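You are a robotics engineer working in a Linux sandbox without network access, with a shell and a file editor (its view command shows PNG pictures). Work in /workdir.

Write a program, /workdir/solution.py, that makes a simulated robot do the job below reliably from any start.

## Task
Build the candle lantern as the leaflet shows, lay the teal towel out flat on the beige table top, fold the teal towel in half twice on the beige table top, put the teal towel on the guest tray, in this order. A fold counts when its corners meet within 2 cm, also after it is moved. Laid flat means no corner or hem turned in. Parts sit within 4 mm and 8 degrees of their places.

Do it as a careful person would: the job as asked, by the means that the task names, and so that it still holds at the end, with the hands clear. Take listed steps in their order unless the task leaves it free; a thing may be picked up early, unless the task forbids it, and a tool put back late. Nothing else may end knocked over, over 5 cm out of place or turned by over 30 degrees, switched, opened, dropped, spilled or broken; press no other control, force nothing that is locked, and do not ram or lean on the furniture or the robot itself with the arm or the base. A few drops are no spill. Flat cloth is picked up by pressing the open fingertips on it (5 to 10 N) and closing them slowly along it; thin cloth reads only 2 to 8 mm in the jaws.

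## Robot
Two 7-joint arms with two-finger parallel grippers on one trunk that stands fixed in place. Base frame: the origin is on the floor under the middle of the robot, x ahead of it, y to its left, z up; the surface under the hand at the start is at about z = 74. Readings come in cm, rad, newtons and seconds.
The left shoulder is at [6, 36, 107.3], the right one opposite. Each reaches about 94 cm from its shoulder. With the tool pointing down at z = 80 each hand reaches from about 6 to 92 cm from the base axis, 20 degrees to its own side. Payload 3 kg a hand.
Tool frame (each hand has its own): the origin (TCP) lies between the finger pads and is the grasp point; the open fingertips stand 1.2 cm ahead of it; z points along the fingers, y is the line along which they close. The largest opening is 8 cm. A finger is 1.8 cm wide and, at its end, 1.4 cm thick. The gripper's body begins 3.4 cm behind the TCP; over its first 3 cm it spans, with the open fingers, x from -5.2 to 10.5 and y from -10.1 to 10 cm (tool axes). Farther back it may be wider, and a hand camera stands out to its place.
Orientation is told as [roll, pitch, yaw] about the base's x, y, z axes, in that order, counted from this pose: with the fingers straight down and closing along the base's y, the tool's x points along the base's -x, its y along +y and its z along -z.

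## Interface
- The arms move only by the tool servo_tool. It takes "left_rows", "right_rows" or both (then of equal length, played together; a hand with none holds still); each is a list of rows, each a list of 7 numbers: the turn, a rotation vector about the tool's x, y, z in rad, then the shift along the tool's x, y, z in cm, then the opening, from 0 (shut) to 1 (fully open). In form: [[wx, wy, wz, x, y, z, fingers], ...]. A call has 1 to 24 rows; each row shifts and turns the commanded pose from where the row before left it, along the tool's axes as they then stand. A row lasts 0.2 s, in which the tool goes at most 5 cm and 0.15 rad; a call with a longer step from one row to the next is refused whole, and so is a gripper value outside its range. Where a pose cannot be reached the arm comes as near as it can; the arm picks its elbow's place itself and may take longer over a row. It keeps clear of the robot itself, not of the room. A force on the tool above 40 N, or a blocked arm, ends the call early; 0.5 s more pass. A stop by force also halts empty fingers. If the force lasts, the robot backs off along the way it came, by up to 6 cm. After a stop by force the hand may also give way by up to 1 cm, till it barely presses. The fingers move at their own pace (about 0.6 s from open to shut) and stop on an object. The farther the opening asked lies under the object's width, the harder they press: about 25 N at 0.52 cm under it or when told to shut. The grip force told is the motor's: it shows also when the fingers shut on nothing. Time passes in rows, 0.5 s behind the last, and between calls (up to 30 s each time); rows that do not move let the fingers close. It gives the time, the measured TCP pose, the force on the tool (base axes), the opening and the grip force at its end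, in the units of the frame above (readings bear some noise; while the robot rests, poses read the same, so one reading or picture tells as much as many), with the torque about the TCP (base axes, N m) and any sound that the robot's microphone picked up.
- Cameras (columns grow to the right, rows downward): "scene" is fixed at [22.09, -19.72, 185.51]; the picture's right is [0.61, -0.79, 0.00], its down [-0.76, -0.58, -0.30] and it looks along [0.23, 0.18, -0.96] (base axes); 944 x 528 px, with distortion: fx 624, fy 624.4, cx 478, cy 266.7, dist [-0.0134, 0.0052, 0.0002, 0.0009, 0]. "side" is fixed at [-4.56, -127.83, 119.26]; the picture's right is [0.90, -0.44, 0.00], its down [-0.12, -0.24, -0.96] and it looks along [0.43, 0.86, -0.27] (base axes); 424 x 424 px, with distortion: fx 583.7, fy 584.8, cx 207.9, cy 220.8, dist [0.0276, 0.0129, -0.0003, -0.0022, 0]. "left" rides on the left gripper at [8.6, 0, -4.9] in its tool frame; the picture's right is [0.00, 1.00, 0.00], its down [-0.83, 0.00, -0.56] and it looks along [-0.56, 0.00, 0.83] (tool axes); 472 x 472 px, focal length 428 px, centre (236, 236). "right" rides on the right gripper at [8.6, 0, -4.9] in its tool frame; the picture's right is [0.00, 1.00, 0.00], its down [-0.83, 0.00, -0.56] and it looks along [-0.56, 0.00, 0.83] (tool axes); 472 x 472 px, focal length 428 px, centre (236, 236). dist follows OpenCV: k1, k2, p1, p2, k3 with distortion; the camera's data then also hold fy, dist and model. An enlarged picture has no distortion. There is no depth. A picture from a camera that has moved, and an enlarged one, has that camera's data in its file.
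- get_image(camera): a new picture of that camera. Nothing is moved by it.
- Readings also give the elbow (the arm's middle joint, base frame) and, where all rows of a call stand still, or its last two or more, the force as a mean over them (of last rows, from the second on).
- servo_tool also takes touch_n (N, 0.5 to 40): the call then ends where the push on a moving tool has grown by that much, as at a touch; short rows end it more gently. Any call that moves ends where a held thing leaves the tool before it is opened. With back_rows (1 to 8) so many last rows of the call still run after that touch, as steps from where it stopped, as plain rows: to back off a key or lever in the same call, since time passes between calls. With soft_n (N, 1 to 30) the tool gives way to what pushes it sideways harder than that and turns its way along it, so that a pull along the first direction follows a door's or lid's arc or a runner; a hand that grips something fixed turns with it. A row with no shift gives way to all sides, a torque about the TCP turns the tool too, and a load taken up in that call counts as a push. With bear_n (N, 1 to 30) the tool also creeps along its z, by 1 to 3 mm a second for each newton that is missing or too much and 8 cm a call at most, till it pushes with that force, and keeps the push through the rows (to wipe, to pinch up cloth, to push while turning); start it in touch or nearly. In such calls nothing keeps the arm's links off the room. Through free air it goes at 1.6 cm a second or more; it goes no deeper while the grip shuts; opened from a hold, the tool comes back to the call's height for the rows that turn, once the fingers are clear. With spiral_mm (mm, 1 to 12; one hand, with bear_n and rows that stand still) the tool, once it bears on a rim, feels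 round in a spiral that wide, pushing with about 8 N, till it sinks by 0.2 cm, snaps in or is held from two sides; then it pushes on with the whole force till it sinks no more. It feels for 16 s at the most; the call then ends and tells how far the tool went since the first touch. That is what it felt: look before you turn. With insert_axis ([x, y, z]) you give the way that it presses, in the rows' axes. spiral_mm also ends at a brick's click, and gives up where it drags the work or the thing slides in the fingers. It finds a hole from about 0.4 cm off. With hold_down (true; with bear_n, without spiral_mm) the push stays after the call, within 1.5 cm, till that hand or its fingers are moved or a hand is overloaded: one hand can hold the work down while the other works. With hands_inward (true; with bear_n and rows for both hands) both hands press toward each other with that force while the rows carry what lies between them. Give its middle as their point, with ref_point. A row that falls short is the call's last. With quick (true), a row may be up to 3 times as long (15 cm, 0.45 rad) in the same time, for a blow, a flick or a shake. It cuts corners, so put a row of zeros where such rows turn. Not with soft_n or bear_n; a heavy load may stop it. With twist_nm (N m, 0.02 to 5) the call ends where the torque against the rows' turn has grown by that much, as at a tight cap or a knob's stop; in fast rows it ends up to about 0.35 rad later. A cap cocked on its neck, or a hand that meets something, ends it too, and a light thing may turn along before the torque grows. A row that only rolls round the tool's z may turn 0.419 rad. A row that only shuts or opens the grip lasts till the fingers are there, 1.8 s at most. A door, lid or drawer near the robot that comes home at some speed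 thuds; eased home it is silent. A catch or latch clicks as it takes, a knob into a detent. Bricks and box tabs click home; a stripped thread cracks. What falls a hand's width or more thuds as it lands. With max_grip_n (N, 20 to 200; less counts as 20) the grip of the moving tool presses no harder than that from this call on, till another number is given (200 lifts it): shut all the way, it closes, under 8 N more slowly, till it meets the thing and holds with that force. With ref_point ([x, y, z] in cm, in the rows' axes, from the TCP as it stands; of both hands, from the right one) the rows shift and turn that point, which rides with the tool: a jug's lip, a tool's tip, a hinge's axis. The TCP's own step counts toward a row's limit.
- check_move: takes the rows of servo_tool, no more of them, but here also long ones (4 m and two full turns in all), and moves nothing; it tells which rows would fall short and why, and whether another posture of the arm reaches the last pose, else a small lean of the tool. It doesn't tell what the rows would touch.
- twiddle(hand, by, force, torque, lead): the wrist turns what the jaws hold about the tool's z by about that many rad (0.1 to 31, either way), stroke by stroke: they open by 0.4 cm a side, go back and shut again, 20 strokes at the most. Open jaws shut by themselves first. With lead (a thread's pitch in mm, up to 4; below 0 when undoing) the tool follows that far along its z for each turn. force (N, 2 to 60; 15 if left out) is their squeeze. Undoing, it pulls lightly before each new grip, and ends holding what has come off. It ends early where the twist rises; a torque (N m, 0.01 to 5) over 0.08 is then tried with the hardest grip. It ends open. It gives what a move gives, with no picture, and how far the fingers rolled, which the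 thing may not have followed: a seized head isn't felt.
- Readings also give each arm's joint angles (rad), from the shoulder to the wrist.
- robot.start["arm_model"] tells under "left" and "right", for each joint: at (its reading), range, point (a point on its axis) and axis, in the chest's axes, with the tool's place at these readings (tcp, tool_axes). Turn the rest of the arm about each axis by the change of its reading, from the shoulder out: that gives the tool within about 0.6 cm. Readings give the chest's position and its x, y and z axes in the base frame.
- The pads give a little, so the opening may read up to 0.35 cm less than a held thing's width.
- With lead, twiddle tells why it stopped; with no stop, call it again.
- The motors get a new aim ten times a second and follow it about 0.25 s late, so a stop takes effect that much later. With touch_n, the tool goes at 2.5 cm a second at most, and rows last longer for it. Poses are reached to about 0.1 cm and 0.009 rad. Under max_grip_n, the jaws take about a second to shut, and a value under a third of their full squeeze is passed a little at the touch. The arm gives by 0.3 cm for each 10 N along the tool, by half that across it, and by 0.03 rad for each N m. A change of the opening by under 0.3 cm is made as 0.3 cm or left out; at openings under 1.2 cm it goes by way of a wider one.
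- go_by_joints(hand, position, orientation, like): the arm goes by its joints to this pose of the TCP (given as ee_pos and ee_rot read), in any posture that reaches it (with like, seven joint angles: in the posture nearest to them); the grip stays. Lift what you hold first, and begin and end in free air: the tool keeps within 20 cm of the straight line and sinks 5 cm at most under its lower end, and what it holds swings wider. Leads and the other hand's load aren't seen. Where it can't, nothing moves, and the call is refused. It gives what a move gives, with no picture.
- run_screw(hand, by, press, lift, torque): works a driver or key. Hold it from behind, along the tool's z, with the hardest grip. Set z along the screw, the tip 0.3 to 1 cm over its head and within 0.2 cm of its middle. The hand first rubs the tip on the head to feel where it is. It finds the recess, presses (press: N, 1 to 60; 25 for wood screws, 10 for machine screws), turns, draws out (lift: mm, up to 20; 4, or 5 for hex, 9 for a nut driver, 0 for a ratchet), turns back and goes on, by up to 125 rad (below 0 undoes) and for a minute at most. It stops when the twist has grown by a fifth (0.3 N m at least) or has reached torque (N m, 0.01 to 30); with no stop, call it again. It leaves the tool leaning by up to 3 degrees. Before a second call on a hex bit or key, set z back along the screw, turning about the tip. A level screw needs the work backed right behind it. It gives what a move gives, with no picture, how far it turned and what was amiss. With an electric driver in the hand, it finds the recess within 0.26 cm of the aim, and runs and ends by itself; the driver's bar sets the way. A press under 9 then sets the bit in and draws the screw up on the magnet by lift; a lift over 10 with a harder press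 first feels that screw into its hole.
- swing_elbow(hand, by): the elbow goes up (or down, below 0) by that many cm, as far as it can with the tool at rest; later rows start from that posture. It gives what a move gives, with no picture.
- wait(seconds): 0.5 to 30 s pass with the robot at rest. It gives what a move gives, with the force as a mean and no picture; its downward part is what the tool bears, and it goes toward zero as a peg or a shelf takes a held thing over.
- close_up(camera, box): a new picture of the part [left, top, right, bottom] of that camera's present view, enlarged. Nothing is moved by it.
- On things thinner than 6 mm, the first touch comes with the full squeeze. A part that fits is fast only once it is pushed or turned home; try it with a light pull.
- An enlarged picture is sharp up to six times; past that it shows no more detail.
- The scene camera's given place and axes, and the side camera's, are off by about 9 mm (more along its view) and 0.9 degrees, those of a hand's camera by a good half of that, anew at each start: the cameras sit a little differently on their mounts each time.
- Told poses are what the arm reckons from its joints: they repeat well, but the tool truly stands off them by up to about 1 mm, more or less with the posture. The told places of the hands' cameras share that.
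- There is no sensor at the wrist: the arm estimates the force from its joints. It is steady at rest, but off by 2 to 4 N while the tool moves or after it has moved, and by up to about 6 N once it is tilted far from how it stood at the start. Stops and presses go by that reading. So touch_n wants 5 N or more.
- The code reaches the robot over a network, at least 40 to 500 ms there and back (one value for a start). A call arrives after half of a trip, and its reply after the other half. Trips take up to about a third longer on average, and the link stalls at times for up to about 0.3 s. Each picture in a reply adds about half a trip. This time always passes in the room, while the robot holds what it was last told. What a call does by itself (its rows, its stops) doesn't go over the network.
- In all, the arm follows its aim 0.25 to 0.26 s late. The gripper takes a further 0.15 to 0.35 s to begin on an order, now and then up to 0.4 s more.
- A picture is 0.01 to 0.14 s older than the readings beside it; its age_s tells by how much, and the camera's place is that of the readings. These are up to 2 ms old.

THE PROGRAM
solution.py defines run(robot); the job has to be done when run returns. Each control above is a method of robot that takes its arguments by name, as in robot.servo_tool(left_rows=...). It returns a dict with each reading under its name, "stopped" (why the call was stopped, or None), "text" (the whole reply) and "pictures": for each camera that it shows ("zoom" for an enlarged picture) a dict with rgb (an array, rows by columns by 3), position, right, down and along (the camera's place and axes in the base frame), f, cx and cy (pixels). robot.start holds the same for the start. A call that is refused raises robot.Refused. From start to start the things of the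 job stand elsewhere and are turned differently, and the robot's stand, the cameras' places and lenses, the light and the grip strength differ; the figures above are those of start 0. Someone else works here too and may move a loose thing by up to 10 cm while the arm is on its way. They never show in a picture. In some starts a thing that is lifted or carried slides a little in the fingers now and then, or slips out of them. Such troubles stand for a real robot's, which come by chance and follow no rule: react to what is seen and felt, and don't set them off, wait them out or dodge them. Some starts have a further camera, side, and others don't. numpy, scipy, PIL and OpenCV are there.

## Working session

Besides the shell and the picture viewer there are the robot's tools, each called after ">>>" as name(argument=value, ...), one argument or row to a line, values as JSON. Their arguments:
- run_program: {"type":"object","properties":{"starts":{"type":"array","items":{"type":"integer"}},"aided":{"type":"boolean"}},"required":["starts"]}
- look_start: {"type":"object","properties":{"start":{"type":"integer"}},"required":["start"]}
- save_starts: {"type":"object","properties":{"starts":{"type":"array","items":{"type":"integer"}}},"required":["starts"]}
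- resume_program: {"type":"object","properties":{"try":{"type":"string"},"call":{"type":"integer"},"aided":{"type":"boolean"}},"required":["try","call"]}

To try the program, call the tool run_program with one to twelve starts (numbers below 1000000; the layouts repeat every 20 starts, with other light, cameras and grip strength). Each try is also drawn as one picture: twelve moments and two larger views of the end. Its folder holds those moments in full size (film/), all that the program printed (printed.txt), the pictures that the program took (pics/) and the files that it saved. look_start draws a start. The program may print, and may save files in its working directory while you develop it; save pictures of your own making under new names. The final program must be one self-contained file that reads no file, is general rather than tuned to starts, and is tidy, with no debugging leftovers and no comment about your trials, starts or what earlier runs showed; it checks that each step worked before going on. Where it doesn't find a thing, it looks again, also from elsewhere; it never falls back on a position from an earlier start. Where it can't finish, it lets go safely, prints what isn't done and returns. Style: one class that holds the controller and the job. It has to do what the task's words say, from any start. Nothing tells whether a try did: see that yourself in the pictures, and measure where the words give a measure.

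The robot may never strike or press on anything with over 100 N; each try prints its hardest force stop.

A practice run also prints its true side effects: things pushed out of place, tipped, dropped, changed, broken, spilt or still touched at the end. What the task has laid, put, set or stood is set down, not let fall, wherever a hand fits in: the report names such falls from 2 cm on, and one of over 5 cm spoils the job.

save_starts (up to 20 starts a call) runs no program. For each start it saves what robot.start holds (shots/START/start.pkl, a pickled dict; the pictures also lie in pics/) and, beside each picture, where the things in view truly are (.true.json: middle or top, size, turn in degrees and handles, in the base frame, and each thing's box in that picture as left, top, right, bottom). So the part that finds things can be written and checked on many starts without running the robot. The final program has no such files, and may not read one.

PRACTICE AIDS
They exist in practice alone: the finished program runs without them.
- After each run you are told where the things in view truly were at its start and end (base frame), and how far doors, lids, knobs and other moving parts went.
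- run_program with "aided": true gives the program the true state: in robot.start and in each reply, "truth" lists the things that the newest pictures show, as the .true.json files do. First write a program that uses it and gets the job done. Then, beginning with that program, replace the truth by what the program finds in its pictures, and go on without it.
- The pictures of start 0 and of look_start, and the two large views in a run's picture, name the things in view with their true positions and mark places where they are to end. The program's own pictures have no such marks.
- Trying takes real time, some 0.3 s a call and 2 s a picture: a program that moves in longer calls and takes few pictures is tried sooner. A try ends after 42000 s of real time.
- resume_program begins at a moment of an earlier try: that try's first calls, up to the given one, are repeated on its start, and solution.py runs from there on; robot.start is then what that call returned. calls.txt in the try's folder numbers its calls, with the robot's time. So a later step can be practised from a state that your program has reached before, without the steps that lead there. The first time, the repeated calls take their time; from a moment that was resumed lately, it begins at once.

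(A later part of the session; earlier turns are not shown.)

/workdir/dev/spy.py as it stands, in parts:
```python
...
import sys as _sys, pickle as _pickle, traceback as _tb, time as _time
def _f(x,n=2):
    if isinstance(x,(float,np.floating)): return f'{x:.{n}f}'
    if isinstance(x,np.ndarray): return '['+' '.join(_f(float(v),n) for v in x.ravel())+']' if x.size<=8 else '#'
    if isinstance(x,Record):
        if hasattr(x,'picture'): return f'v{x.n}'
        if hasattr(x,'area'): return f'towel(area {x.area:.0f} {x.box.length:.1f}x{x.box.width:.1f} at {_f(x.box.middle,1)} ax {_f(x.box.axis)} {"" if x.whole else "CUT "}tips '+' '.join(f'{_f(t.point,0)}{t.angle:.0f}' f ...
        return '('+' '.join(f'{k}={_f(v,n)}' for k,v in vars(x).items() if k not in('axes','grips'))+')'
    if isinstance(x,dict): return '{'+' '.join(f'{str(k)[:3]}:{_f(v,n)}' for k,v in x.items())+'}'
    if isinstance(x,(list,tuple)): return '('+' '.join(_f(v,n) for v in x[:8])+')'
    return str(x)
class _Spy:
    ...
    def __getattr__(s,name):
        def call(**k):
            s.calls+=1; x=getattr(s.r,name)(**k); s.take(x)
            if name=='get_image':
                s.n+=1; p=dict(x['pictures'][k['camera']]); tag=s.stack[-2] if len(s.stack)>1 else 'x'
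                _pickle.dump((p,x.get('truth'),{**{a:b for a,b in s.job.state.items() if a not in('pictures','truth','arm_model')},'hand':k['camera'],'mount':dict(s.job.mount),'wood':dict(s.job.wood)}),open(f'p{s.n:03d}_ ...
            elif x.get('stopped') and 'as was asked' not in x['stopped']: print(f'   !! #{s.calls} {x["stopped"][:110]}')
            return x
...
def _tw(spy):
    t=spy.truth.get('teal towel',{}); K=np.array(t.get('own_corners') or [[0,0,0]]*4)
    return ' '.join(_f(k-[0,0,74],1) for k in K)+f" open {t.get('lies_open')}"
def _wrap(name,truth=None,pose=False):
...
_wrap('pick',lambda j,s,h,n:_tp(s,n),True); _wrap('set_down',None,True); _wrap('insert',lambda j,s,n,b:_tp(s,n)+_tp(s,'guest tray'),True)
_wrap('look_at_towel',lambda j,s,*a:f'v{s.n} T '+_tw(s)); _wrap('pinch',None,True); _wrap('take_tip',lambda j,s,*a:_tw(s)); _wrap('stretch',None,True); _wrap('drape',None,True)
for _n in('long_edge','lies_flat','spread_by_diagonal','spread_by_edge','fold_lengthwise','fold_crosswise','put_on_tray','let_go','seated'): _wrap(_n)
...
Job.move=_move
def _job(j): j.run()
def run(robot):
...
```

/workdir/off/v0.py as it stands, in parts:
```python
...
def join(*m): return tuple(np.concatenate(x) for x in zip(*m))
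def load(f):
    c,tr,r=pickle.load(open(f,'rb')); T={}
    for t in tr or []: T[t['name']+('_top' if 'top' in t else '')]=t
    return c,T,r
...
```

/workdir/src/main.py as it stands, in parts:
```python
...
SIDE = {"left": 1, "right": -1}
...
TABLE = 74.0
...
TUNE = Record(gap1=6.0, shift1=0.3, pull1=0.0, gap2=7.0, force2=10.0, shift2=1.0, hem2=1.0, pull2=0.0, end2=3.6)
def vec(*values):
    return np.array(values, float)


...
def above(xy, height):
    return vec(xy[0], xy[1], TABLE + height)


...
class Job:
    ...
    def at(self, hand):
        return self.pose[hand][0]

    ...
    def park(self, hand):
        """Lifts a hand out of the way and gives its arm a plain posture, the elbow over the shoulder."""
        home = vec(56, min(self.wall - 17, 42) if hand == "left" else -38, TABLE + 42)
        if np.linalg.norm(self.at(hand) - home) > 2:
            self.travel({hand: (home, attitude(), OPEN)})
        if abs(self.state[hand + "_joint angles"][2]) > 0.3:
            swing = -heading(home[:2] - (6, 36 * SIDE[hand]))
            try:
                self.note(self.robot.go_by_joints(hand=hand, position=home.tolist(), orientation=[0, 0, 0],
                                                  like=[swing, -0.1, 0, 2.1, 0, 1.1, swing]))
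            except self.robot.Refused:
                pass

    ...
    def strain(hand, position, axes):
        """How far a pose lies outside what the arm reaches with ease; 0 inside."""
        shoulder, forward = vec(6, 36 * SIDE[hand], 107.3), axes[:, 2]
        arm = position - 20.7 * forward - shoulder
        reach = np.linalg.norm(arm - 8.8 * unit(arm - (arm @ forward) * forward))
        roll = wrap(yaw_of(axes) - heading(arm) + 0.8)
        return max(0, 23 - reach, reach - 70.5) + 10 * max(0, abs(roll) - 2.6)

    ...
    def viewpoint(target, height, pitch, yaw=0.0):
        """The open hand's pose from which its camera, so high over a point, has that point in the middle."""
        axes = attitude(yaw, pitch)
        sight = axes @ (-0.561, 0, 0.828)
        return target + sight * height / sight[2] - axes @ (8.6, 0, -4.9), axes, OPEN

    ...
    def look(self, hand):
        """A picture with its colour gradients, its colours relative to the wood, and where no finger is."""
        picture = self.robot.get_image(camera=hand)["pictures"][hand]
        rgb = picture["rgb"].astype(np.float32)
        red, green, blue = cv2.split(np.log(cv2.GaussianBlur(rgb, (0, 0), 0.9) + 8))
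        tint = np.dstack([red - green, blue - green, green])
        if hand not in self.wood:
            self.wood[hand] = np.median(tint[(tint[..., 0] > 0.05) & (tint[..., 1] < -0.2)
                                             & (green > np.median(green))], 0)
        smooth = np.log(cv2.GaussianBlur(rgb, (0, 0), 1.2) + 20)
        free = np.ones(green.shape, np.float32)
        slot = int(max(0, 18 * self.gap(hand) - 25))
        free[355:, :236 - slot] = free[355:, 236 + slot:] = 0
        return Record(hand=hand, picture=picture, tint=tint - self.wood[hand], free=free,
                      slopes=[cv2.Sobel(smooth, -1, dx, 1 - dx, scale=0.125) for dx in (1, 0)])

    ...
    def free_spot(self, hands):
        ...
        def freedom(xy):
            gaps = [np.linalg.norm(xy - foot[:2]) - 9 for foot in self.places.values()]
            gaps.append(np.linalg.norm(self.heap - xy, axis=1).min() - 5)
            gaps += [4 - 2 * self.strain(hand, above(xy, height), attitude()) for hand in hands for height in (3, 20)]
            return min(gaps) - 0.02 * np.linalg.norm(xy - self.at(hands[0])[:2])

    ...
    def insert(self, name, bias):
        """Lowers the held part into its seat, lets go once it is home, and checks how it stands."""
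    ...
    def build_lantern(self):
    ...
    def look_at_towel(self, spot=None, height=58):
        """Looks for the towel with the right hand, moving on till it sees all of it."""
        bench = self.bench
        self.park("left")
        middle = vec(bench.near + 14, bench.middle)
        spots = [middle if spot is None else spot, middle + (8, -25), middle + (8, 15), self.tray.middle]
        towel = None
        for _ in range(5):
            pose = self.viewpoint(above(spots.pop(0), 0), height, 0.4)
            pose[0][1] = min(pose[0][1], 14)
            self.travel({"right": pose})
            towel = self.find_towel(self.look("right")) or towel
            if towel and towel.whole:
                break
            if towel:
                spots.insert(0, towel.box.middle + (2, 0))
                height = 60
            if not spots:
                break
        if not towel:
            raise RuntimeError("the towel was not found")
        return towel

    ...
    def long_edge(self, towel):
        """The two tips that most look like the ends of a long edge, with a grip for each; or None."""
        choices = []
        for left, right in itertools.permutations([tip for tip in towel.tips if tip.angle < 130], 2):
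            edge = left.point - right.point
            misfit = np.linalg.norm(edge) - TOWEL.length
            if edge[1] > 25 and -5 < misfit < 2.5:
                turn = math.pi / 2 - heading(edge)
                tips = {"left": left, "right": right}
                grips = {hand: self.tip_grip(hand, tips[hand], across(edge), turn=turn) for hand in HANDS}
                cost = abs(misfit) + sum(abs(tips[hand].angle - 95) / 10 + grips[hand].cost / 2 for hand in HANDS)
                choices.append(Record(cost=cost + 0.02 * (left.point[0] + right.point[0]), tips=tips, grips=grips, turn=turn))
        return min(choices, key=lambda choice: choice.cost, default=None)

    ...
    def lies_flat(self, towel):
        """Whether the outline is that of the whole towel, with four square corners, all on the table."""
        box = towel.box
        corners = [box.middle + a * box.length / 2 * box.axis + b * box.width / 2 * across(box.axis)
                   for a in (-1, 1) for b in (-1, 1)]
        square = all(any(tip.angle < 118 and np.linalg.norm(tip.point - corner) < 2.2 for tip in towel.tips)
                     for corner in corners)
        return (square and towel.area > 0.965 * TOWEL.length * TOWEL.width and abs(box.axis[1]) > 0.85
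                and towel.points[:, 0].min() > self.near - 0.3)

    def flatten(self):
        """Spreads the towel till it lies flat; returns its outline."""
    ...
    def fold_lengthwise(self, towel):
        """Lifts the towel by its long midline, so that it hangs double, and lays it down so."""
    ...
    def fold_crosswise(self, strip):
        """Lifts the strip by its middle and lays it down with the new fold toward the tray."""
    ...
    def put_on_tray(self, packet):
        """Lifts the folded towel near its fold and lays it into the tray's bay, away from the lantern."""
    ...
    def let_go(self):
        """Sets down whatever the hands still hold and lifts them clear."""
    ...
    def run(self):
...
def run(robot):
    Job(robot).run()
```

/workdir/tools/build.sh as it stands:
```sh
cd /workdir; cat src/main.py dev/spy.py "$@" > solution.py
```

```bash
cd /workdir; python - <<'E'
s=open('src/main.py').read()
def rep(a,b):
    global s
    assert s.count(a)==1,(s.count(a),a); s=s.replace(a,b)
rep("return max(0, 23 - reach, reach - 70.5) + 10","return max(0, 23 - reach, reach - 70.5, -SIDE[hand] * position[1] - 23) + 10")
rep("pose = self.viewpoint(above(spots.pop(0), 0), height, 0.4)","pose = self.viewpoint(above(spots.pop(0) + (0.11 * height, 0), 0), height, 0.4)")
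rep("spots.insert(0, towel.box.middle + (2, 0))","spots.insert(0, towel.box.middle)")
rep("any(tip.angle < 118 and","any(tip.angle < 124 and")
rep("abs(tips[hand].angle - 95) / 10","abs(tips[hand].angle - 108) / 10")
rep("if tip.angle < 130], 2)","if tip.angle < 135], 2)")
open('src/main.py','w').write(s)
s=open('dev/spy.py').read()
rep("    t=spy.truth.get('teal towel',{}); K=np.array(t.get('own_corners') or [[0,0,0]]*4)\n","    t=spy.truth.get('teal towel',{}); K=np.array(t.get('own_corners') or [])\n    if not len(K): return ''\n")
rep("            s.calls+=1; x=","            if s.job.state['t']>_CAP: raise TimeoutError('cap')\n            s.calls+=1; x=")
rep("def _f(x,n=2):","_CAP=620\ndef _f(x,n=2):")
rep("_wrap('pinch',None,True)","_wrap('pinch',lambda j,s,*a:_tw(s),True)")
rep("_wrap('drape',None,True)","_wrap('drape',lambda j,s,*a:_tw(s),True)")
rep("_wrap('take_tip',lambda j,s,*a:_tw(s))","_wrap('take_tip')")
rep("def _job(j): j.run()","""_LAY={%s}
def _layout(j): return _LAY.get(j.robot.start['left_ee_pos'][0],-1)
def _job(j): j.run()"""%','.join(f"{__import__('pickle').load(open(f'shots/{i}/start.pkl','rb'))['left_ee_pos'][0]}:{i}" for i in range(20)))
open('dev/spy.py','w').write(s)
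E
cat > dev/x2.py <<'E'
def _job(j):
    order=[0,1,2,4,5,6,8,11,13,14,17,18]; L=_layout(j); i=order.index(L) if L in order else 0
    TUNE.pull1,TUNE.gap2,TUNE.force2=[(0,7,10),(1.5,5.5,10),(3,4.5,10),(0,5.5,14),(1.5,4.5,14),(3,7,14)][i%6]
    if i>=6: TUNE.gap1=5.0; TUNE.pull2=2.0; TUNE.shift2=0.2
    print('layout',L,_f(TUNE))
    Job.check_fold=lambda *a:None
    j.build_lantern()
    for k in range(2):
        t=j.flatten()
        try: j.put_on_tray(j.fold_crosswise(j.fold_lengthwise(t))); break
        except RuntimeError as e: print(e); j.let_go(); TUNE.gap2=7.0
E
sh tools/build.sh dev/x2.py; for i in 0 4 13 17; do python tools/mock.py $i; grep -v "fit_ring\|score" /tmp/mock/log.txt | grep "layout\|free_spot\|lies_flat\|fold_\|put_on\|Setback\|Error\|END\|SHORT\|File" | cut -c1-170; done; grep _LAY= dev/spy.py
```

```text
layout 0 (gap1=6.00 shift1=0.30 pull1=0 gap2=7 force2=10 shift2=1.00 hem2=1.00 pull2=0.00 end2=3.60)
50s #44 free_spot  -> [45.40 9.50 74.00] 
113s #92 free_spot  -> [49.40 21.50 74.00] 
149s #117 lies_flat  -> False 
200s #145 lies_flat  -> False 
230s #160 lies_flat  -> True 
256s #173 fold_lengthwise  -> towel(area 669 44.6x15.0 at [44.6 0.0] ax [0.00 1.00] tips [37 -22]108 [37 22]108 [52 -22]108 [52 22]108) 
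275s #185 fold_crosswise  -> towel(area 339 22.6x15.0 at [45.6 -18.2] ax [0.00 1.00] tips [38 -29]108 [38 -7]108 [53 -29]108 [53 -7]108) 
303s #199 put_on_tray  -> None 
END 302.8000000000002 real 6
layout 4 (gap1=6.00 shift1=0.30 pull1=0 gap2=5.50 force2=14 shift2=1.00 hem2=1.00 pull2=0.00 end2=3.60)
  File "/workdir/solution.py", line 1070, in run
  File "/workdir/solution.py", line 1079, in _job
  File "/workdir/solution.py", line 611, in build_lantern
  File "/workdir/solution.py", line 1023, in w
  File "/workdir/solution.py", line 438, in survey
  File "/workdir/solution.py", line 1023, in w
  File "/workdir/solution.py", line 356, in find_tray
    raise RuntimeError("the tray was not found")
RuntimeError: the tray was not found
END 10.6 real 0
layout 13 (gap1=5.00 shift1=0.30 pull1=3 gap2=4.50 force2=10 shift2=0.20 hem2=1.00 pull2=2.00 end2=3.60)
51s #42 free_spot  -> [52.40 22.50 74.00] 
91s #73 free_spot  -> [58.40 22.50 74.00] 
133s #104 free_spot  -> [58.40 22.50 74.00] 
169s #129 lies_flat  -> False 
218s #156 lies_flat  -> False 
250s #171 lies_flat  -> True 
275s #184 fold_lengthwise  -> towel(area 669 44.6x15.0 at [56.0 7.0] ax [0.00 1.00] tips [49 -15]108 [49 29]108 [63 -15]108 [63 29]108) 
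293s #196 fold_crosswise  -> towel(area 339 22.6x15.0 at [57.0 -4.6] ax [0.00 1.00] tips [50 -16]108 [50 6]108 [64 -16]108 [64 6]108) 
321s #210 put_on_tray  -> None 
END 320.8000000000001 real 6
layout 17 (gap1=5.00 shift1=0.30 pull1=1.50 gap2=4.50 force2=14 shift2=0.20 hem2=1.00 pull2=2.00 end2=3.60)
53s #46 free_spot  -> [58.40 22.50 74.00] 
94s #77 free_spot  -> [50.40 22.50 74.00] 
135s #108 free_spot  -> [60.40 20.50 74.00] 
171s #133 lies_flat  -> False 
220s #160 lies_flat  -> False 
251s #175 lies_flat  -> True 
275s #188 fold_lengthwise  -> towel(area 678 44.6x15.2 at [46.9 7.0] ax [0.00 1.00] tips [39 -15]108 [39 29]108 [54 -15]108 [54 29]108) 
294s #200 fold_crosswise  -> towel(area 343 22.6x15.2 at [47.9 -4.6] ax [0.00 1.00] tips [40 -16]108 [40 6]108 [55 -16]108 [55 6]108) 
322s #214 put_on_tray  -> None 
END 321.6000000000001 real 6
_LAY={61.33:0,64.05:1,62.8:2,56.39:3,51.23:4,55.45:5,56.58:6,61.77:7,47.97:8,50.57:9,60.44:10,56.5:11,63.5:12,52.71:13,64.25:14,55.01:15,53.52:16,52.31:17,56.28:18,60.8:19}
numpy/_core/fromnumeric.py:3860: RuntimeWarning: Mean of empty slice.
  return _methods._mean(a, axis=axis, dtype=dtype,
numpy/_core/_methods.py:136: RuntimeWarning: invalid value encountered in divide
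  ret = um.true_divide(
```

```bash
cd /workdir; python - <<'E'
s=open('src/main.py').read()
def rep(a,b):
    global s
    assert s.count(a)==1,(s.count(a),a); s=s.replace(a,b)
rep("(green > np.median(green))","(green >= np.median(green))")
rep("return min(gaps) - 0.02 * np.linalg.norm(xy - self.at(hands[0])[:2])","return min(gaps) - 0.02 * np.linalg.norm(xy - self.at(hands[0])[:2]) - 0.2 * max(0, xy[1] - 14)")
rep('home = vec(56, min(self.wall - 17, 42) if hand == "left" else -38, TABLE + 42)','home = vec(58, min(self.wall - 15, 42) if hand == "left" else -38, TABLE + 44)')
open('src/main.py','w').write(s)
E
sh tools/build.sh dev/x2.py; for i in 4 2 8 5; do python tools/mock.py $i; grep -v "fit_ring\|score" /tmp/mock/log.txt | grep "layout\|free_spot\|put_on\|Setback\|Error\|END\|SHORT\|File\|calib" | cut -c1-170; done; wc -l src/main.py
```

```text
layout 4 (gap1=6.00 shift1=0.30 pull1=0 gap2=5.50 force2=14 shift2=1.00 hem2=1.00 pull2=0.00 end2=3.60)
24s #24  calibrate right -> True [0.001 -0.002 0.074 -0.000 -0.000 -0.000]
36s #33  calibrate left -> True [0.000 -0.004 0.123 -0.000 0.000 0.000]
52s #44 free_spot  -> [40.40 18.50 74.00] 
93s #75 free_spot  -> [42.40 18.50 74.00] 
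134s #106 free_spot  -> [42.40 18.50 74.00] 
325s #213 put_on_tray  -> None 
END 324.6 real 7
layout 2 (gap1=6.00 shift1=0.30 pull1=3 gap2=4.50 force2=10 shift2=1.00 hem2=1.00 pull2=0.00 end2=3.60)
24s #24  calibrate right -> True [0.002 -0.002 0.074 -0.000 0.000 -0.000]
36s #33  calibrate left -> True [0.003 0.007 0.111 0.000 -0.000 0.000]
51s #44 free_spot  -> [40.40 13.50 74.00] 
92s #75 free_spot  -> [50.40 13.50 74.00] 
134s #106 free_spot  -> [50.40 13.50 74.00] 
322s #212 put_on_tray  -> None 
END 322.5 real 7
layout 8 (gap1=5.00 shift1=0.30 pull1=0 gap2=7 force2=10 shift2=0.20 hem2=1.00 pull2=2.00 end2=3.60)
24s #24  calibrate right -> True [0.001 -0.002 0.074 -0.000 -0.000 -0.000]
36s #33  calibrate left -> True [-0.001 -0.001 0.335 -0.000 0.000 0.000]
70s #61 free_spot  -> [30.40 2.50 74.00] 
112s #92 free_spot  -> [30.40 2.50 74.00] 
305s #199 put_on_tray  -> None 
END 304.6000000000001 real 6
layout 5 (gap1=6.00 shift1=0.30 pull1=1.50 gap2=4.50 force2=14 shift2=1.00 hem2=1.00 pull2=0.00 end2=3.60)
24s #24  calibrate right -> True [-0.001 -0.003 0.072 0.000 -0.000 -0.000]
36s #33  calibrate left -> True [0.003 -0.003 0.347 -0.000 -0.000 0.000]
51s #44 free_spot  -> [59.40 15.50 74.00] 
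93s #75 free_spot  -> [59.40 15.50 74.00] 
134s #106 free_spot  -> [45.40 -0.50 74.00] 
323s #213 put_on_tray  -> None 
END 323.4 real 6
983 src/main.py
```

>>> run_program(
  starts=[20,21,22,24,25,26,28,31,33,34,257,38],
  aided=true,
)

```text
start 20: the program ran to its end; ended at 443 s after 229 calls; force stops 0; side effects: none; picture: runs/016_start20/film.png
truly, at the start (base frame, cm): brass candle cup middle [47.4, 36.3, 75.1], turned 120.0 degrees; votive candle middle [33.4, 17.6, 76.7], turned 42.0 degrees; amber glass chimney middle [50.2, 21.9, 78.2], turned -113.0 degrees; teal towel middle [50.0, -12.5, 76.1], its own corners [[43.2, -10.2, 74.3], [52.0, 0.4, 75.0], [60.7, -22.1, 74.3], [38.8, -16.4, 75.2]], 27% lying open; beige table top top [63.4, -14.0, 74.0], turned -90.0 degrees; guest tray top [46.9, -48.5, 74.6], turned -90.0 degrees; guest tray middle [50.4, -48.5, 75.1], turned -90.0 degrees; leaflet middle [84.0, 0.4, 87.3], turned -92.0 degrees
truly, at the end (base frame, cm): brass candle cup middle [64.1, -48.5, 75.7], turned -16.0 degrees; votive candle middle [64.2, -48.5, 77.7], turned 43.0 degrees; amber glass chimney middle [64.1, -48.4, 79.2], turned -112.0 degrees; teal towel middle [37.5, 4.5, 74.7], its own corners [[50.7, -5.5, 74.3], [27.8, -19.6, 76.3], [54.6, 11.1, 74.4], [31.6, 29.3, 74.5]], 59% lying open; beige table top top [63.4, -14.0, 74.0], turned -90.0 degrees; guest tray top [47.0, -48.5, 74.6], turned -90.0 degrees; guest tray middle [50.5, -48.5, 75.1], turned -90.0 degrees

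start 21: the program ran to its end; ended at 599 s after 256 calls; force stops 0; side effects: none; picture: runs/016_start21/film.png
truly, at the start (base frame, cm): brass candle cup middle [36.4, 31.9, 75.1], turned 126.0 degrees; votive candle middle [48.8, 30.5, 76.7], turned -69.0 degrees; amber glass chimney middle [63.9, 37.5, 78.2], turned 77.0 degrees; teal towel middle [49.1, -7.9, 76.0], its own corners [[45.3, -1.7, 74.3], [59.5, 0.4, 74.8], [49.2, -21.9, 74.3], [38.0, -3.1, 75.2]], 29% lying open; beige table top top [63.4, -9.0, 74.0], turned -90.0 degrees; guest tray top [46.9, -43.5, 74.6], turned -90.0 degrees; guest tray middle [50.4, -43.5, 75.1], turned -90.0 degrees; leaflet middle [81.0, 9.8, 87.3], turned -75.0 degrees
truly, at the end (base frame, cm): brass candle cup middle [63.9, -43.4, 75.7], turned 126.0 degrees; votive candle middle [63.8, -43.4, 77.7], turned -69.0 degrees; amber glass chimney middle [63.9, -43.4, 79.2], turned 76.0 degrees; teal towel middle [47.2, -43.0, 76.3], its own corners [[56.4, -50.4, 76.0], [56.8, -49.0, 76.3], [56.3, -47.1, 74.9], [53.1, -46.5, 74.8]], 22% lying open; beige table top top [63.4, -9.0, 74.0], turned -90.0 degrees; guest tray top [46.9, -43.5, 74.6], turned -90.0 degrees; guest tray middle [50.4, -43.5, 75.1], turned -90.0 degrees

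start 22: the program ran to its end; ended at 620 s after 268 calls; force stops 0; side effects: gt towel is still touched; picture: runs/016_start22/film.png
truly, at the start (base frame, cm): brass candle cup middle [40.5, 36.3, 75.1], turned -168.0 degrees; votive candle middle [52.4, 40.1, 76.7], turned -110.0 degrees; amber glass chimney middle [54.3, 27.2, 78.2], turned 126.0 degrees; teal towel middle [45.5, -5.3, 76.0], its own corners [[39.1, -2.5, 74.3], [48.8, 7.4, 74.8], [53.6, -18.0, 74.3], [35.5, -8.2, 76.0]], 29% lying open; beige table top top [58.4, -4.0, 74.0], turned -90.0 degrees; guest tray top [41.9, -38.5, 74.6], turned -90.0 degrees; leaflet middle [75.9, 7.2, 87.3], turned -103.0 degrees; guest tray middle [45.4, -38.5, 75.1], turned -90.0 degrees
truly, at the end (base frame, cm): brass candle cup middle [59.1, -38.4, 75.7], turned -165.0 degrees; votive candle middle [59.2, -38.4, 77.7], turned -63.0 degrees; amber glass chimney middle [59.1, -38.4, 79.2], turned 126.0 degrees; teal towel middle [35.5, 0.0, 75.7], its own corners [[33.9, 26.7, 75.0], [40.4, 6.4, 74.5], [40.4, -25.5, 74.3], [40.0, -15.6, 74.5]], 30% lying open; beige table top top [58.4, -4.0, 74.0], turned -90.0 degrees; guest tray top [42.0, -38.5, 74.6], turned -90.0 degrees; guest tray middle [45.6, -38.5, 75.1], turned -90.0 degrees

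start 24: the program ran to its end; ended at 613 s after 277 calls; force stops 1, the hardest at 52 N; side effects: none; picture: runs/016_start24/film.png
truly, at the start (base frame, cm): brass candle cup middle [37.7, 37.5, 75.1], turned -103.0 degrees; votive candle middle [43.4, 45.9, 76.7], turned -49.0 degrees; amber glass chimney middle [55.9, 36.2, 78.2], turned 3.0 degrees; teal towel middle [41.7, 2.3, 76.0], its own corners [[37.0, 6.9, 74.3], [49.7, 12.5, 74.7], [45.3, -13.3, 74.3], [30.0, 3.9, 74.8]], 29% lying open; beige table top top [58.4, 1.0, 74.0], turned -90.0 degrees; guest tray top [41.9, -33.5, 74.6], turned -90.0 degrees; leaflet middle [76.2, 13.8, 87.3], turned -96.0 degrees; guest tray middle [45.4, -33.5, 75.1], turned -90.0 degrees
truly, at the end (base frame, cm): brass candle cup middle [58.9, -33.3, 75.7], turned -145.0 degrees; votive candle middle [58.9, -33.3, 77.7], turned -49.0 degrees; amber glass chimney middle [58.8, -33.3, 79.2], turned 3.0 degrees; teal towel middle [42.2, -33.2, 76.4], its own corners [[50.7, -40.4, 78.2], [50.8, -39.2, 77.6], [48.5, -39.5, 74.9], [47.1, -40.9, 75.0]], 22% lying open; beige table top top [58.4, 1.0, 74.0], turned -90.0 degrees; guest tray top [41.9, -33.5, 74.6], turned -90.0 degrees; guest tray middle [45.4, -33.4, 75.1], turned -90.0 degrees

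start 25: the program ran to its end; ended at 429 s after 235 calls; force stops 0; side effects: none; picture: runs/016_start25/film.png
truly, at the start (base frame, cm): brass candle cup middle [53.2, 52.3, 75.1], turned 73.0 degrees; votive candle middle [55.9, 35.4, 76.7], turned -9.0 degrees; amber glass chimney middle [45.7, 32.8, 78.2], turned -49.0 degrees; teal towel middle [61.1, -0.5, 75.9], its own corners [[54.0, 1.7, 74.3], [62.8, 13.3, 75.3], [72.0, -10.6, 74.3], [51.9, -15.5, 74.3]], 33% lying open; beige table top top [73.4, -4.0, 74.0], turned -90.0 degrees; guest tray top [56.9, -38.5, 74.6], turned -90.0 degrees; guest tray middle [60.4, -38.5, 75.1], turned -90.0 degrees; leaflet middle [89.9, -3.3, 87.3], turned -93.0 degrees
truly, at the end (base frame, cm): brass candle cup middle [74.0, -38.5, 75.7], turned -17.0 degrees; votive candle middle [74.1, -38.5, 77.7], turned -9.0 degrees; amber glass chimney middle [74.0, -38.4, 79.2], turned -49.0 degrees; teal towel middle [55.4, -39.1, 76.1], its own corners [[61.8, -46.7, 76.0], [65.0, -43.2, 76.0], [65.0, -47.3, 75.3], [63.9, -45.7, 74.9]], 23% lying open; beige table top top [73.4, -4.0, 74.0], turned -90.0 degrees; guest tray top [56.9, -38.5, 74.6], turned -90.0 degrees; guest tray middle [60.4, -38.5, 75.1], turned -90.0 degrees

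start 26: the program ran to its end; ended at 623 s after 278 calls; force stops 2, the hardest at 40 N; side effects: gt towel is still touched; picture: runs/016_start26/film.png
truly, at the start (base frame, cm): brass candle cup middle [65.6, 37.3, 75.1], turned 106.0 degrees; votive candle middle [69.2, 21.6, 76.7], turned 121.0 degrees; amber glass chimney middle [48.1, 29.2, 78.2], turned 104.0 degrees; teal towel middle [63.7, 0.0, 76.1], its own corners [[60.2, 6.1, 74.3], [74.1, 8.2, 75.3], [62.6, -13.5, 74.3], [52.6, 4.2, 74.4]], 27% lying open; beige table top top [73.4, -4.0, 74.0], turned -90.0 degrees; guest tray top [56.9, -38.5, 74.6], turned -90.0 degrees; guest tray middle [60.4, -38.5, 75.1], turned -90.0 degrees; leaflet middle [87.7, 13.2, 87.3], turned -79.0 degrees
truly, at the end (base frame, cm): brass candle cup middle [74.2, -38.1, 75.7], turned 134.0 degrees; votive candle middle [74.3, -38.1, 77.7], turned 120.0 degrees; amber glass chimney middle [74.4, -38.1, 79.2], turned 105.0 degrees; teal towel middle [57.1, 17.9, 79.1], its own corners [[55.7, 29.9, 92.1], [55.4, 30.1, 74.3], [52.6, -2.6, 74.8], [59.3, 15.2, 74.3]], 34% lying open; beige table top top [73.4, -4.0, 74.0], turned -90.0 degrees; guest tray top [57.1, -38.3, 74.6], turned -90.0 degrees; leaflet middle [87.7, 13.2, 87.3], turned -79.0 degrees; guest tray middle [60.6, -38.3, 75.1], turned -90.0 degrees

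start 28: the program ran to its end; ended at 240 s after 194 calls; force stops 0; side effects: none; picture: runs/016_start28/film.png
truly, at the start (base frame, cm): brass candle cup middle [31.5, 19.7, 75.1], turned 111.0 degrees; votive candle middle [56.5, 39.3, 76.7], turned -73.0 degrees; amber glass chimney middle [45.5, 51.8, 78.2], turned -46.0 degrees; teal towel middle [45.7, 2.8, 75.9], its own corners [[39.6, 6.0, 74.3], [48.4, 15.4, 74.8], [53.3, -9.6, 74.3], [33.1, -0.5, 75.0]], 29% lying open; beige table top top [58.4, 1.0, 74.0], turned -90.0 degrees; guest tray top [41.9, -33.5, 74.6], turned -90.0 degrees; guest tray middle [45.4, -33.5, 75.1], turned -90.0 degrees; leaflet middle [77.3, 6.5, 87.3], turned -101.0 degrees
truly, at the end (base frame, cm): brass candle cup middle [58.9, -33.3, 75.7], turned 105.0 degrees; votive candle middle [30.1, 12.5, 76.7], turned -73.0 degrees; amber glass chimney middle [45.5, 51.8, 78.2], turned -46.0 degrees; teal towel middle [45.7, 2.8, 75.9], its own corners [[39.6, 6.0, 74.3], [48.4, 15.4, 74.8], [53.3, -9.6, 74.3], [33.1, -0.5, 75.0]], 29% lying open; beige table top top [58.4, 1.0, 74.0], turned -90.0 degrees; guest tray top [41.9, -33.4, 74.6], turned -90.0 degrees

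start 31: the program ran to its end; ended at 621 s after 280 calls; force stops 3, the hardest at 61 N; side effects: gt towel is still touched; picture: runs/016_start31/film.png
truly, at the start (base frame, cm): brass candle cup middle [45.1, 34.3, 75.1], turned 75.0 degrees; votive candle middle [57.8, 26.4, 76.7], turned -149.0 degrees; amber glass chimney middle [74.9, 35.8, 78.2], turned -176.0 degrees; teal towel middle [54.7, 2.2, 76.1], its own corners [[48.8, 5.8, 74.3], [58.1, 14.7, 74.6], [61.9, -9.6, 74.3], [43.1, 1.2, 74.8]], 28% lying open; beige table top top [68.4, 1.0, 74.0], turned -90.0 degrees; guest tray top [51.9, -33.5, 74.6], turned -90.0 degrees; guest tray middle [55.4, -33.5, 75.1], turned -90.0 degrees; leaflet middle [87.9, 5.2, 87.3], turned -85.0 degrees
truly, at the end (base frame, cm): brass candle cup middle [68.9, -33.3, 75.7], turned 75.0 degrees; votive candle middle [68.9, -33.2, 77.7], turned -150.0 degrees; amber glass chimney middle [68.9, -33.3, 79.2], turned -175.0 degrees; teal towel middle [44.4, 1.6, 75.1], its own corners [[37.4, 28.3, 75.6], [53.1, 3.9, 74.6], [49.7, -20.5, 74.3], [37.8, -13.7, 77.9]], 42% lying open; beige table top top [68.4, 1.0, 74.0], turned -90.0 degrees; guest tray top [51.9, -33.4, 74.6], turned -90.0 degrees; guest tray middle [55.4, -33.4, 75.1], turned -90.0 degrees

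start 33: the program ran to its end; ended at 19 s after 18 calls; force stops 0; side effects: none; picture: runs/016_start33/film.png
truly, at the start (base frame, cm): brass candle cup middle [51.8, 30.7, 75.1], turned 145.0 degrees; votive candle middle [63.9, 39.0, 76.7], turned -90.0 degrees; amber glass chimney middle [66.3, 54.0, 78.2], turned -74.0 degrees; teal towel middle [73.6, -1.9, 76.1], its own corners [[69.1, 3.1, 74.3], [79.7, 10.4, 75.8], [79.8, -11.1, 74.3], [61.0, -4.3, 77.3]], 29% lying open; beige table top top [78.4, 1.0, 74.0], turned -90.0 degrees; guest tray top [61.9, -33.5, 74.6], turned -90.0 degrees; guest tray middle [65.4, -33.5, 75.1], turned -90.0 degrees
truly, at the end (base frame, cm): brass candle cup middle [51.8, 30.7, 75.1], turned 145.0 degrees; votive candle middle [63.9, 39.0, 76.7], turned -90.0 degrees; amber glass chimney middle [66.3, 54.0, 78.2], turned -74.0 degrees; teal towel middle [73.6, -1.9, 76.1], its own corners [[69.1, 3.1, 74.3], [79.7, 10.4, 75.8], [79.8, -11.1, 74.3], [61.0, -4.3, 77.3]], 29% lying open; beige table top top [78.4, 1.0, 74.0], turned -90.0 degrees; guest tray top [61.9, -33.5, 74.6], turned -90.0 degrees

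start 34: the program ran to its end; ended at 624 s after 290 calls; force stops 0; side effects: gt towel is still touched; picture: runs/016_start34/film.png
truly, at the start (base frame, cm): brass candle cup middle [54.2, 28.6, 75.1], turned -85.0 degrees; votive candle middle [71.6, 33.5, 76.7], turned 105.0 degrees; amber glass chimney middle [69.9, 23.5, 78.2], turned -22.0 degrees; teal towel middle [70.1, -18.7, 76.0], its own corners [[66.2, -13.2, 74.3], [80.2, -9.8, 75.0], [71.9, -34.5, 74.3], [56.8, -17.1, 77.0]], 30% lying open; beige table top top [78.4, -14.0, 74.0], turned -90.0 degrees; guest tray top [61.9, -48.5, 74.6], turned -90.0 degrees; guest tray middle [65.4, -48.5, 75.1], turned -90.0 degrees
truly, at the end (base frame, cm): brass candle cup middle [79.0, -48.6, 75.7], turned -86.0 degrees; votive candle middle [79.1, -48.6, 77.7], turned -163.0 degrees; amber glass chimney middle [79.1, -48.7, 79.2], turned -21.0 degrees; teal towel middle [59.4, 18.7, 80.2], its own corners [[55.6, 27.5, 91.0], [70.0, 30.6, 76.7], [61.2, -1.9, 74.3], [66.0, 13.4, 74.9]], 29% lying open; beige table top top [78.4, -14.0, 74.0], turned -90.0 degrees; guest tray top [61.9, -48.5, 74.6], turned -90.0 degrees

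start 257: the program ran to its end; ended at 622 s after 274 calls; force stops 0; side effects: none; picture: runs/016_start257/film.png
truly, at the start (base frame, cm): brass candle cup middle [71.8, 50.3, 75.1], turned -157.0 degrees; votive candle middle [49.8, 44.0, 76.7], turned 103.0 degrees; amber glass chimney middle [73.6, 34.1, 78.2], turned 46.0 degrees; teal towel middle [58.8, 0.0, 75.9], its own corners [[55.2, 6.3, 74.3], [69.2, 8.4, 75.6], [58.8, -14.1, 74.3], [43.2, -1.9, 74.3]], 31% lying open; beige table top top [68.4, 1.0, 74.0], turned -90.0 degrees; guest tray top [51.9, -33.5, 74.6], turned -90.0 degrees; guest tray middle [55.4, -33.5, 75.1], turned -90.0 degrees; leaflet middle [86.6, 5.5, 87.3], turned -75.0 degrees
truly, at the end (base frame, cm): brass candle cup middle [68.9, -33.5, 75.7], turned -156.0 degrees; votive candle middle [68.8, -33.5, 77.7], turned 103.0 degrees; amber glass chimney middle [68.9, -33.4, 79.2], turned 80.0 degrees; teal towel middle [40.2, 4.5, 74.9], its own corners [[32.5, 30.5, 74.8], [55.6, 13.2, 74.3], [35.3, -21.8, 74.5], [53.5, -2.8, 75.0]], 50% lying open; beige table top top [68.4, 1.0, 74.0], turned -90.0 degrees; guest tray top [51.9, -33.5, 74.6], turned -90.0 degrees; guest tray middle [55.4, -33.5, 75.1], turned -90.0 degrees; leaflet middle [86.6, 5.5, 87.3], turned -75.0 degrees

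start 38: the program ran to its end; ended at 301 s after 237 calls; force stops 0; side effects: none; picture: runs/016_start38/film.png
truly, at the start (base frame, cm): brass candle cup middle [45.7, 14.0, 75.1], turned 26.0 degrees; votive candle middle [77.5, 14.0, 76.7], turned 110.0 degrees; amber glass chimney middle [68.1, 30.9, 78.2], turned -30.0 degrees; teal towel middle [64.9, -14.2, 76.1], its own corners [[61.0, -8.5, 74.3], [74.8, -5.3, 75.4], [67.1, -28.9, 74.3], [53.9, -10.4, 75.0]], 28% lying open; beige table top top [73.4, -14.0, 74.0], turned -90.0 degrees; guest tray top [56.9, -48.5, 74.6], turned -90.0 degrees; leaflet middle [93.0, -2.0, 87.3], turned -86.0 degrees; guest tray middle [60.4, -48.5, 75.1], turned -90.0 degrees
truly, at the end (base frame, cm): brass candle cup middle [73.7, -48.4, 75.7], turned 25.0 degrees; votive candle middle [73.7, -48.4, 77.7], turned 110.0 degrees; amber glass chimney middle [73.0, 13.5, 76.6], turned -90.0 degrees; teal towel middle [64.9, -14.2, 76.1], its own corners [[61.0, -8.5, 74.3], [74.8, -5.3, 75.4], [67.1, -28.9, 74.3], [53.9, -10.4, 75.0]], 28% lying open; beige table top top [73.4, -14.0, 74.0], turned -90.0 degrees; guest tray top [56.6, -48.5, 74.6], turned -90.0 degrees
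```

```bash
cd /workdir; for i in 20 21 22 24 25 26 28 31 33 34 257 38; do echo "== $i $(tail -1 runs/016_start$i/log.txt)"; awk '/look_at_towel/{n++} n<2' runs/016_start$i/log.txt | grep "score\|Setback\|SPIRAL\|SHORT\|ELBOW\|!!\|Error\|find_leaflet\|False" | cut -c1-150 | tr -s ' ' | sed 's/ score /s:/' | tr '\n' ';' | cut -c1-900; echo; done
```

```text
== 20 END 442.6 real 2377
14s #14 find_leaflet -> 0.91 (foot=[74.00 1.20] back=[1.00 -0.03])T[84.0, 0.4, 87.3] tilt 0 yaw -92.0;s:cup 0.66;s:candle 0.67;s:chimney 0.65;

== 21 END 598.4 real 2625
19s #14 find_leaflet -> 0.89 (foot=[71.20 6.80] back=[0.97 0.26])T[81.0, 9.8, 87.3] tilt 0 yaw -75.0;s:cup 0.67;s:candle 0.73;s:chimney 0.59; !! #131 stopped in row 2 (right hand): it sank and bears again, or is held from two sides; the commanded pose is now t; SPIRAL from [63.93 -43.43 83.36] by [0.15 0.04 -1.75];

== 22 END 620.1 real 2705
16s #14 find_leaflet -> 0.85 (foot=[66.40 8.40] back=[0.97 -0.23])T[75.9, 7.2, 87.3] tilt 0 yaw -103.0;s:cup 0.7;s:candle 0.71;s:chimney 0.67;

== 24 END 612.2 real 2754
18s #14 find_leaflet -> 0.82 (foot=[66.80 14.40] back=[0.99 -0.13])T[76.2, 13.8, 87.3] tilt 0 yaw -96.0;s:cup 0.71;s:candle 0.71;s:chimney 0.61;

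== 25 END 428.5 real 1866
 SHORT left ['part_views'] [68.4 20.4 117.8] [68.2 25.6 117.8] [0.127, 0.829, 0.042, 0.489, 0.045, 2.269, 0.176];13s #14 find_leaflet -> 0.85 (foot=[80.00 -3.20] back=[1.00 -0.08])T[89.9, -3.3, 87.3] tilt 0 yaw -93.0;s:cup 0.64;s:candle 0.74;s:chimney 0.66;

== 26 END 622.5 real 2935
 SHORT left ['part_views'] [68.0 20.2 117.8] [68.0 24.0 117.8] [0.152, 0.869, 0.031, 0.414, 0.07, 2.299, 0.213];16s #14 find_leaflet -> 0.83 (foot=[78.40 11.20] back=[0.98 0.21])T[87.7, 13.2, 87.3] tilt 0 yaw -79.0;s:cup 0.69;s:candle 0.75;s:chimney 0.61; !! #45 stopped in row 7 (left hand): the held thing left the tool; the commanded pose is now the measured one;Setback: stopped in row 7 (left hand): the held thing left the tool; the commanded pose is now the measured one; SHORT left ['part_views'] [68.0 21.8 117.8] [67.8 23.5 117.7] [0.162, 0.848, 0.017, 0.456, 0.08, 2.281, 0.215];s:cup 0.72; !! #85 stopped in row 2 (right hand): it sank and bears again, or is held from two sides; the commanded pose is now t; SPIRAL from [74.09 -38.32 77.98] by [0.07 -0.04 -0.80]; SPIRAL from [74.19 -38.14 83.41] by [0.28 0.12 -1.82];

== 28 END 239.8 real 578
14s #14 find_leaflet -> 0.76 (foot=[67.20 8.00] back=[0.99 -0.16])T[77.3, 6.5, 87.3] tilt 0 yaw -101.0;s:cup 0.72;s:candle 0.7;s:chimney 0.52; !! #79 stopped in row 4 (right hand): the held thing left the tool; the commanded pose is now the measured one;Setback: stopped in row 4 (right hand): the held thing left the tool; the commanded pose is now the measured one;s:candle 0.49;s:candle 0.49;Setback: the candle was not found standing;s:candle 0.5;s:candle 0.49;Setback: the candle was not found standing;s:candle 0.5;s:candle 0.48;Setback: the candle was not found standing;s:candle 0.5;Setback: the candle is no longer where it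 was;s:candle 0.5;s:candle 0.5;Setback: the candle was not found standing; raise RuntimeError(f"the {name} could not be put in its place");RuntimeError: the candle could not be put in its place;

== 31 END 621.0 real 2798
15s #14 find_leaflet -> 0.77 (foot=[78.80 5.60] back=[1.00 0.05])T[87.9, 5.2, 87.3] tilt 0 yaw -85.0;s:cup 0.72;s:candle 0.73;s:chimney 0.6;

== 33 END 19.0 real 40
 SHORT left ['part_views'] [71.6 34.4 117.8] [68.9 35.0 117.8] [0.014, 0.846, -0.002, 0.454, 0.007, 2.288, 0.017]; SHORT left ['part_views'] [71.6 20.4 117.8] [68.9 34.1 117.8] [0.026, 0.843, 0.002, 0.463, 0.012, 2.283, 0.033]; SHORT right ['survey'] [68.7 -8.2 118.8] [67.2 -10.5 118.9] [0.3, 0.812, 0.166, 0.503, 0.007, 2.11, 0.44];15s #14 find_leaflet -> 0.59 None; SHORT right ['survey'] [76.7 -8.2 118.8] [67.1 -10.5 118.9] [0.3, 0.812, 0.166, 0.503, 0.007, 2.112, 0.438];17s #16 find_leaflet -> 0.59 None;19s #18 find_leaflet -> 0.56 None; raise RuntimeError("the leaflet was not found");RuntimeError: the leaflet was not found;

== 34 END 624.1 real 2770
 SHORT left ['part_views'] [71.0 26.0 117.8] [68.4 26.7 117.8] [0.112, 0.798, 0.038, 0.545, 0.044, 2.239, 0.164]; SHORT left ['part_views'] [71.0 12.0 117.8] [68.3 25.8 117.8] [0.12, 0.831, 0.049, 0.483, 0.042, 2.265, 0.182];15s #14 find_leaflet -> 0.84 (foot=[85.60 -10.00] back=[1.00 0.00]);s:cup 0.71;s:candle 0.72;s:chimney 0.69;30s #22 calibrate right -> False [0.000 0.000 0.000 0.000 0.000 0.000]; SHORT right ['look_at_towel'] [60.4 0.0 124.1] [60.1 -3.7 123.3] [0.447, 0.782, 0.079, 0.428, 0.148, 2.25, 0.579];

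== 257 END 622.2 real 2616
18s #14 find_leaflet -> 0.89 (foot=[77.60 2.80] back=[0.96 0.28])T[86.6, 5.5, 87.3] tilt 0 yaw -75.0;s:cup 0.64;s:candle 0.71;s:chimney 0.6;Setback: the cup is no longer where it was;s:cup 0.66;

== 38 END 301.1 real 707
 SHORT left ['part_views'] [68.2 11.8 117.8] [67.9 24.0 117.8] [0.124, 0.833, 0.113, 0.487, 0.01, 2.267, 0.225];13s #14 find_leaflet -> 0.86 (foot=[84.00 -3.60] back=[1.00 0.08])T[93.0, -2.0, 87.3] tilt 0 yaw -86.0;s:cup 0.67;s:candle 0.71;s:chimney 0.65; !! #52 stopped in row 2 (right hand): it sank and bears again, or is held from two sides; the commanded pose is now t; SPIRAL from [73.97 -48.56 77.62] by [-0.15 0.19 -0.69]; !! #114 stopped in row 4 (right hand): the held thing left the tool; the commanded pose is now the measured one;Setback: stopped in row 4 (right hand): the held thing left the tool; the commanded pose is now the measured one; SHORT left ['part_views'] [68.2 11.8 117.8] [68.0 24.0 117.9] [0.14, 0.824, 0.068, 0.496, 0.04, 2.257, 0.211];s:chimney 0.41; SHORT right ['search'] [65.9 -4.5 118.1] [62.2 -2.6 118.0] [0.328, 0.859, 0.442, 0.482, -0.098, 2.169, 0.639];s:chimn
```

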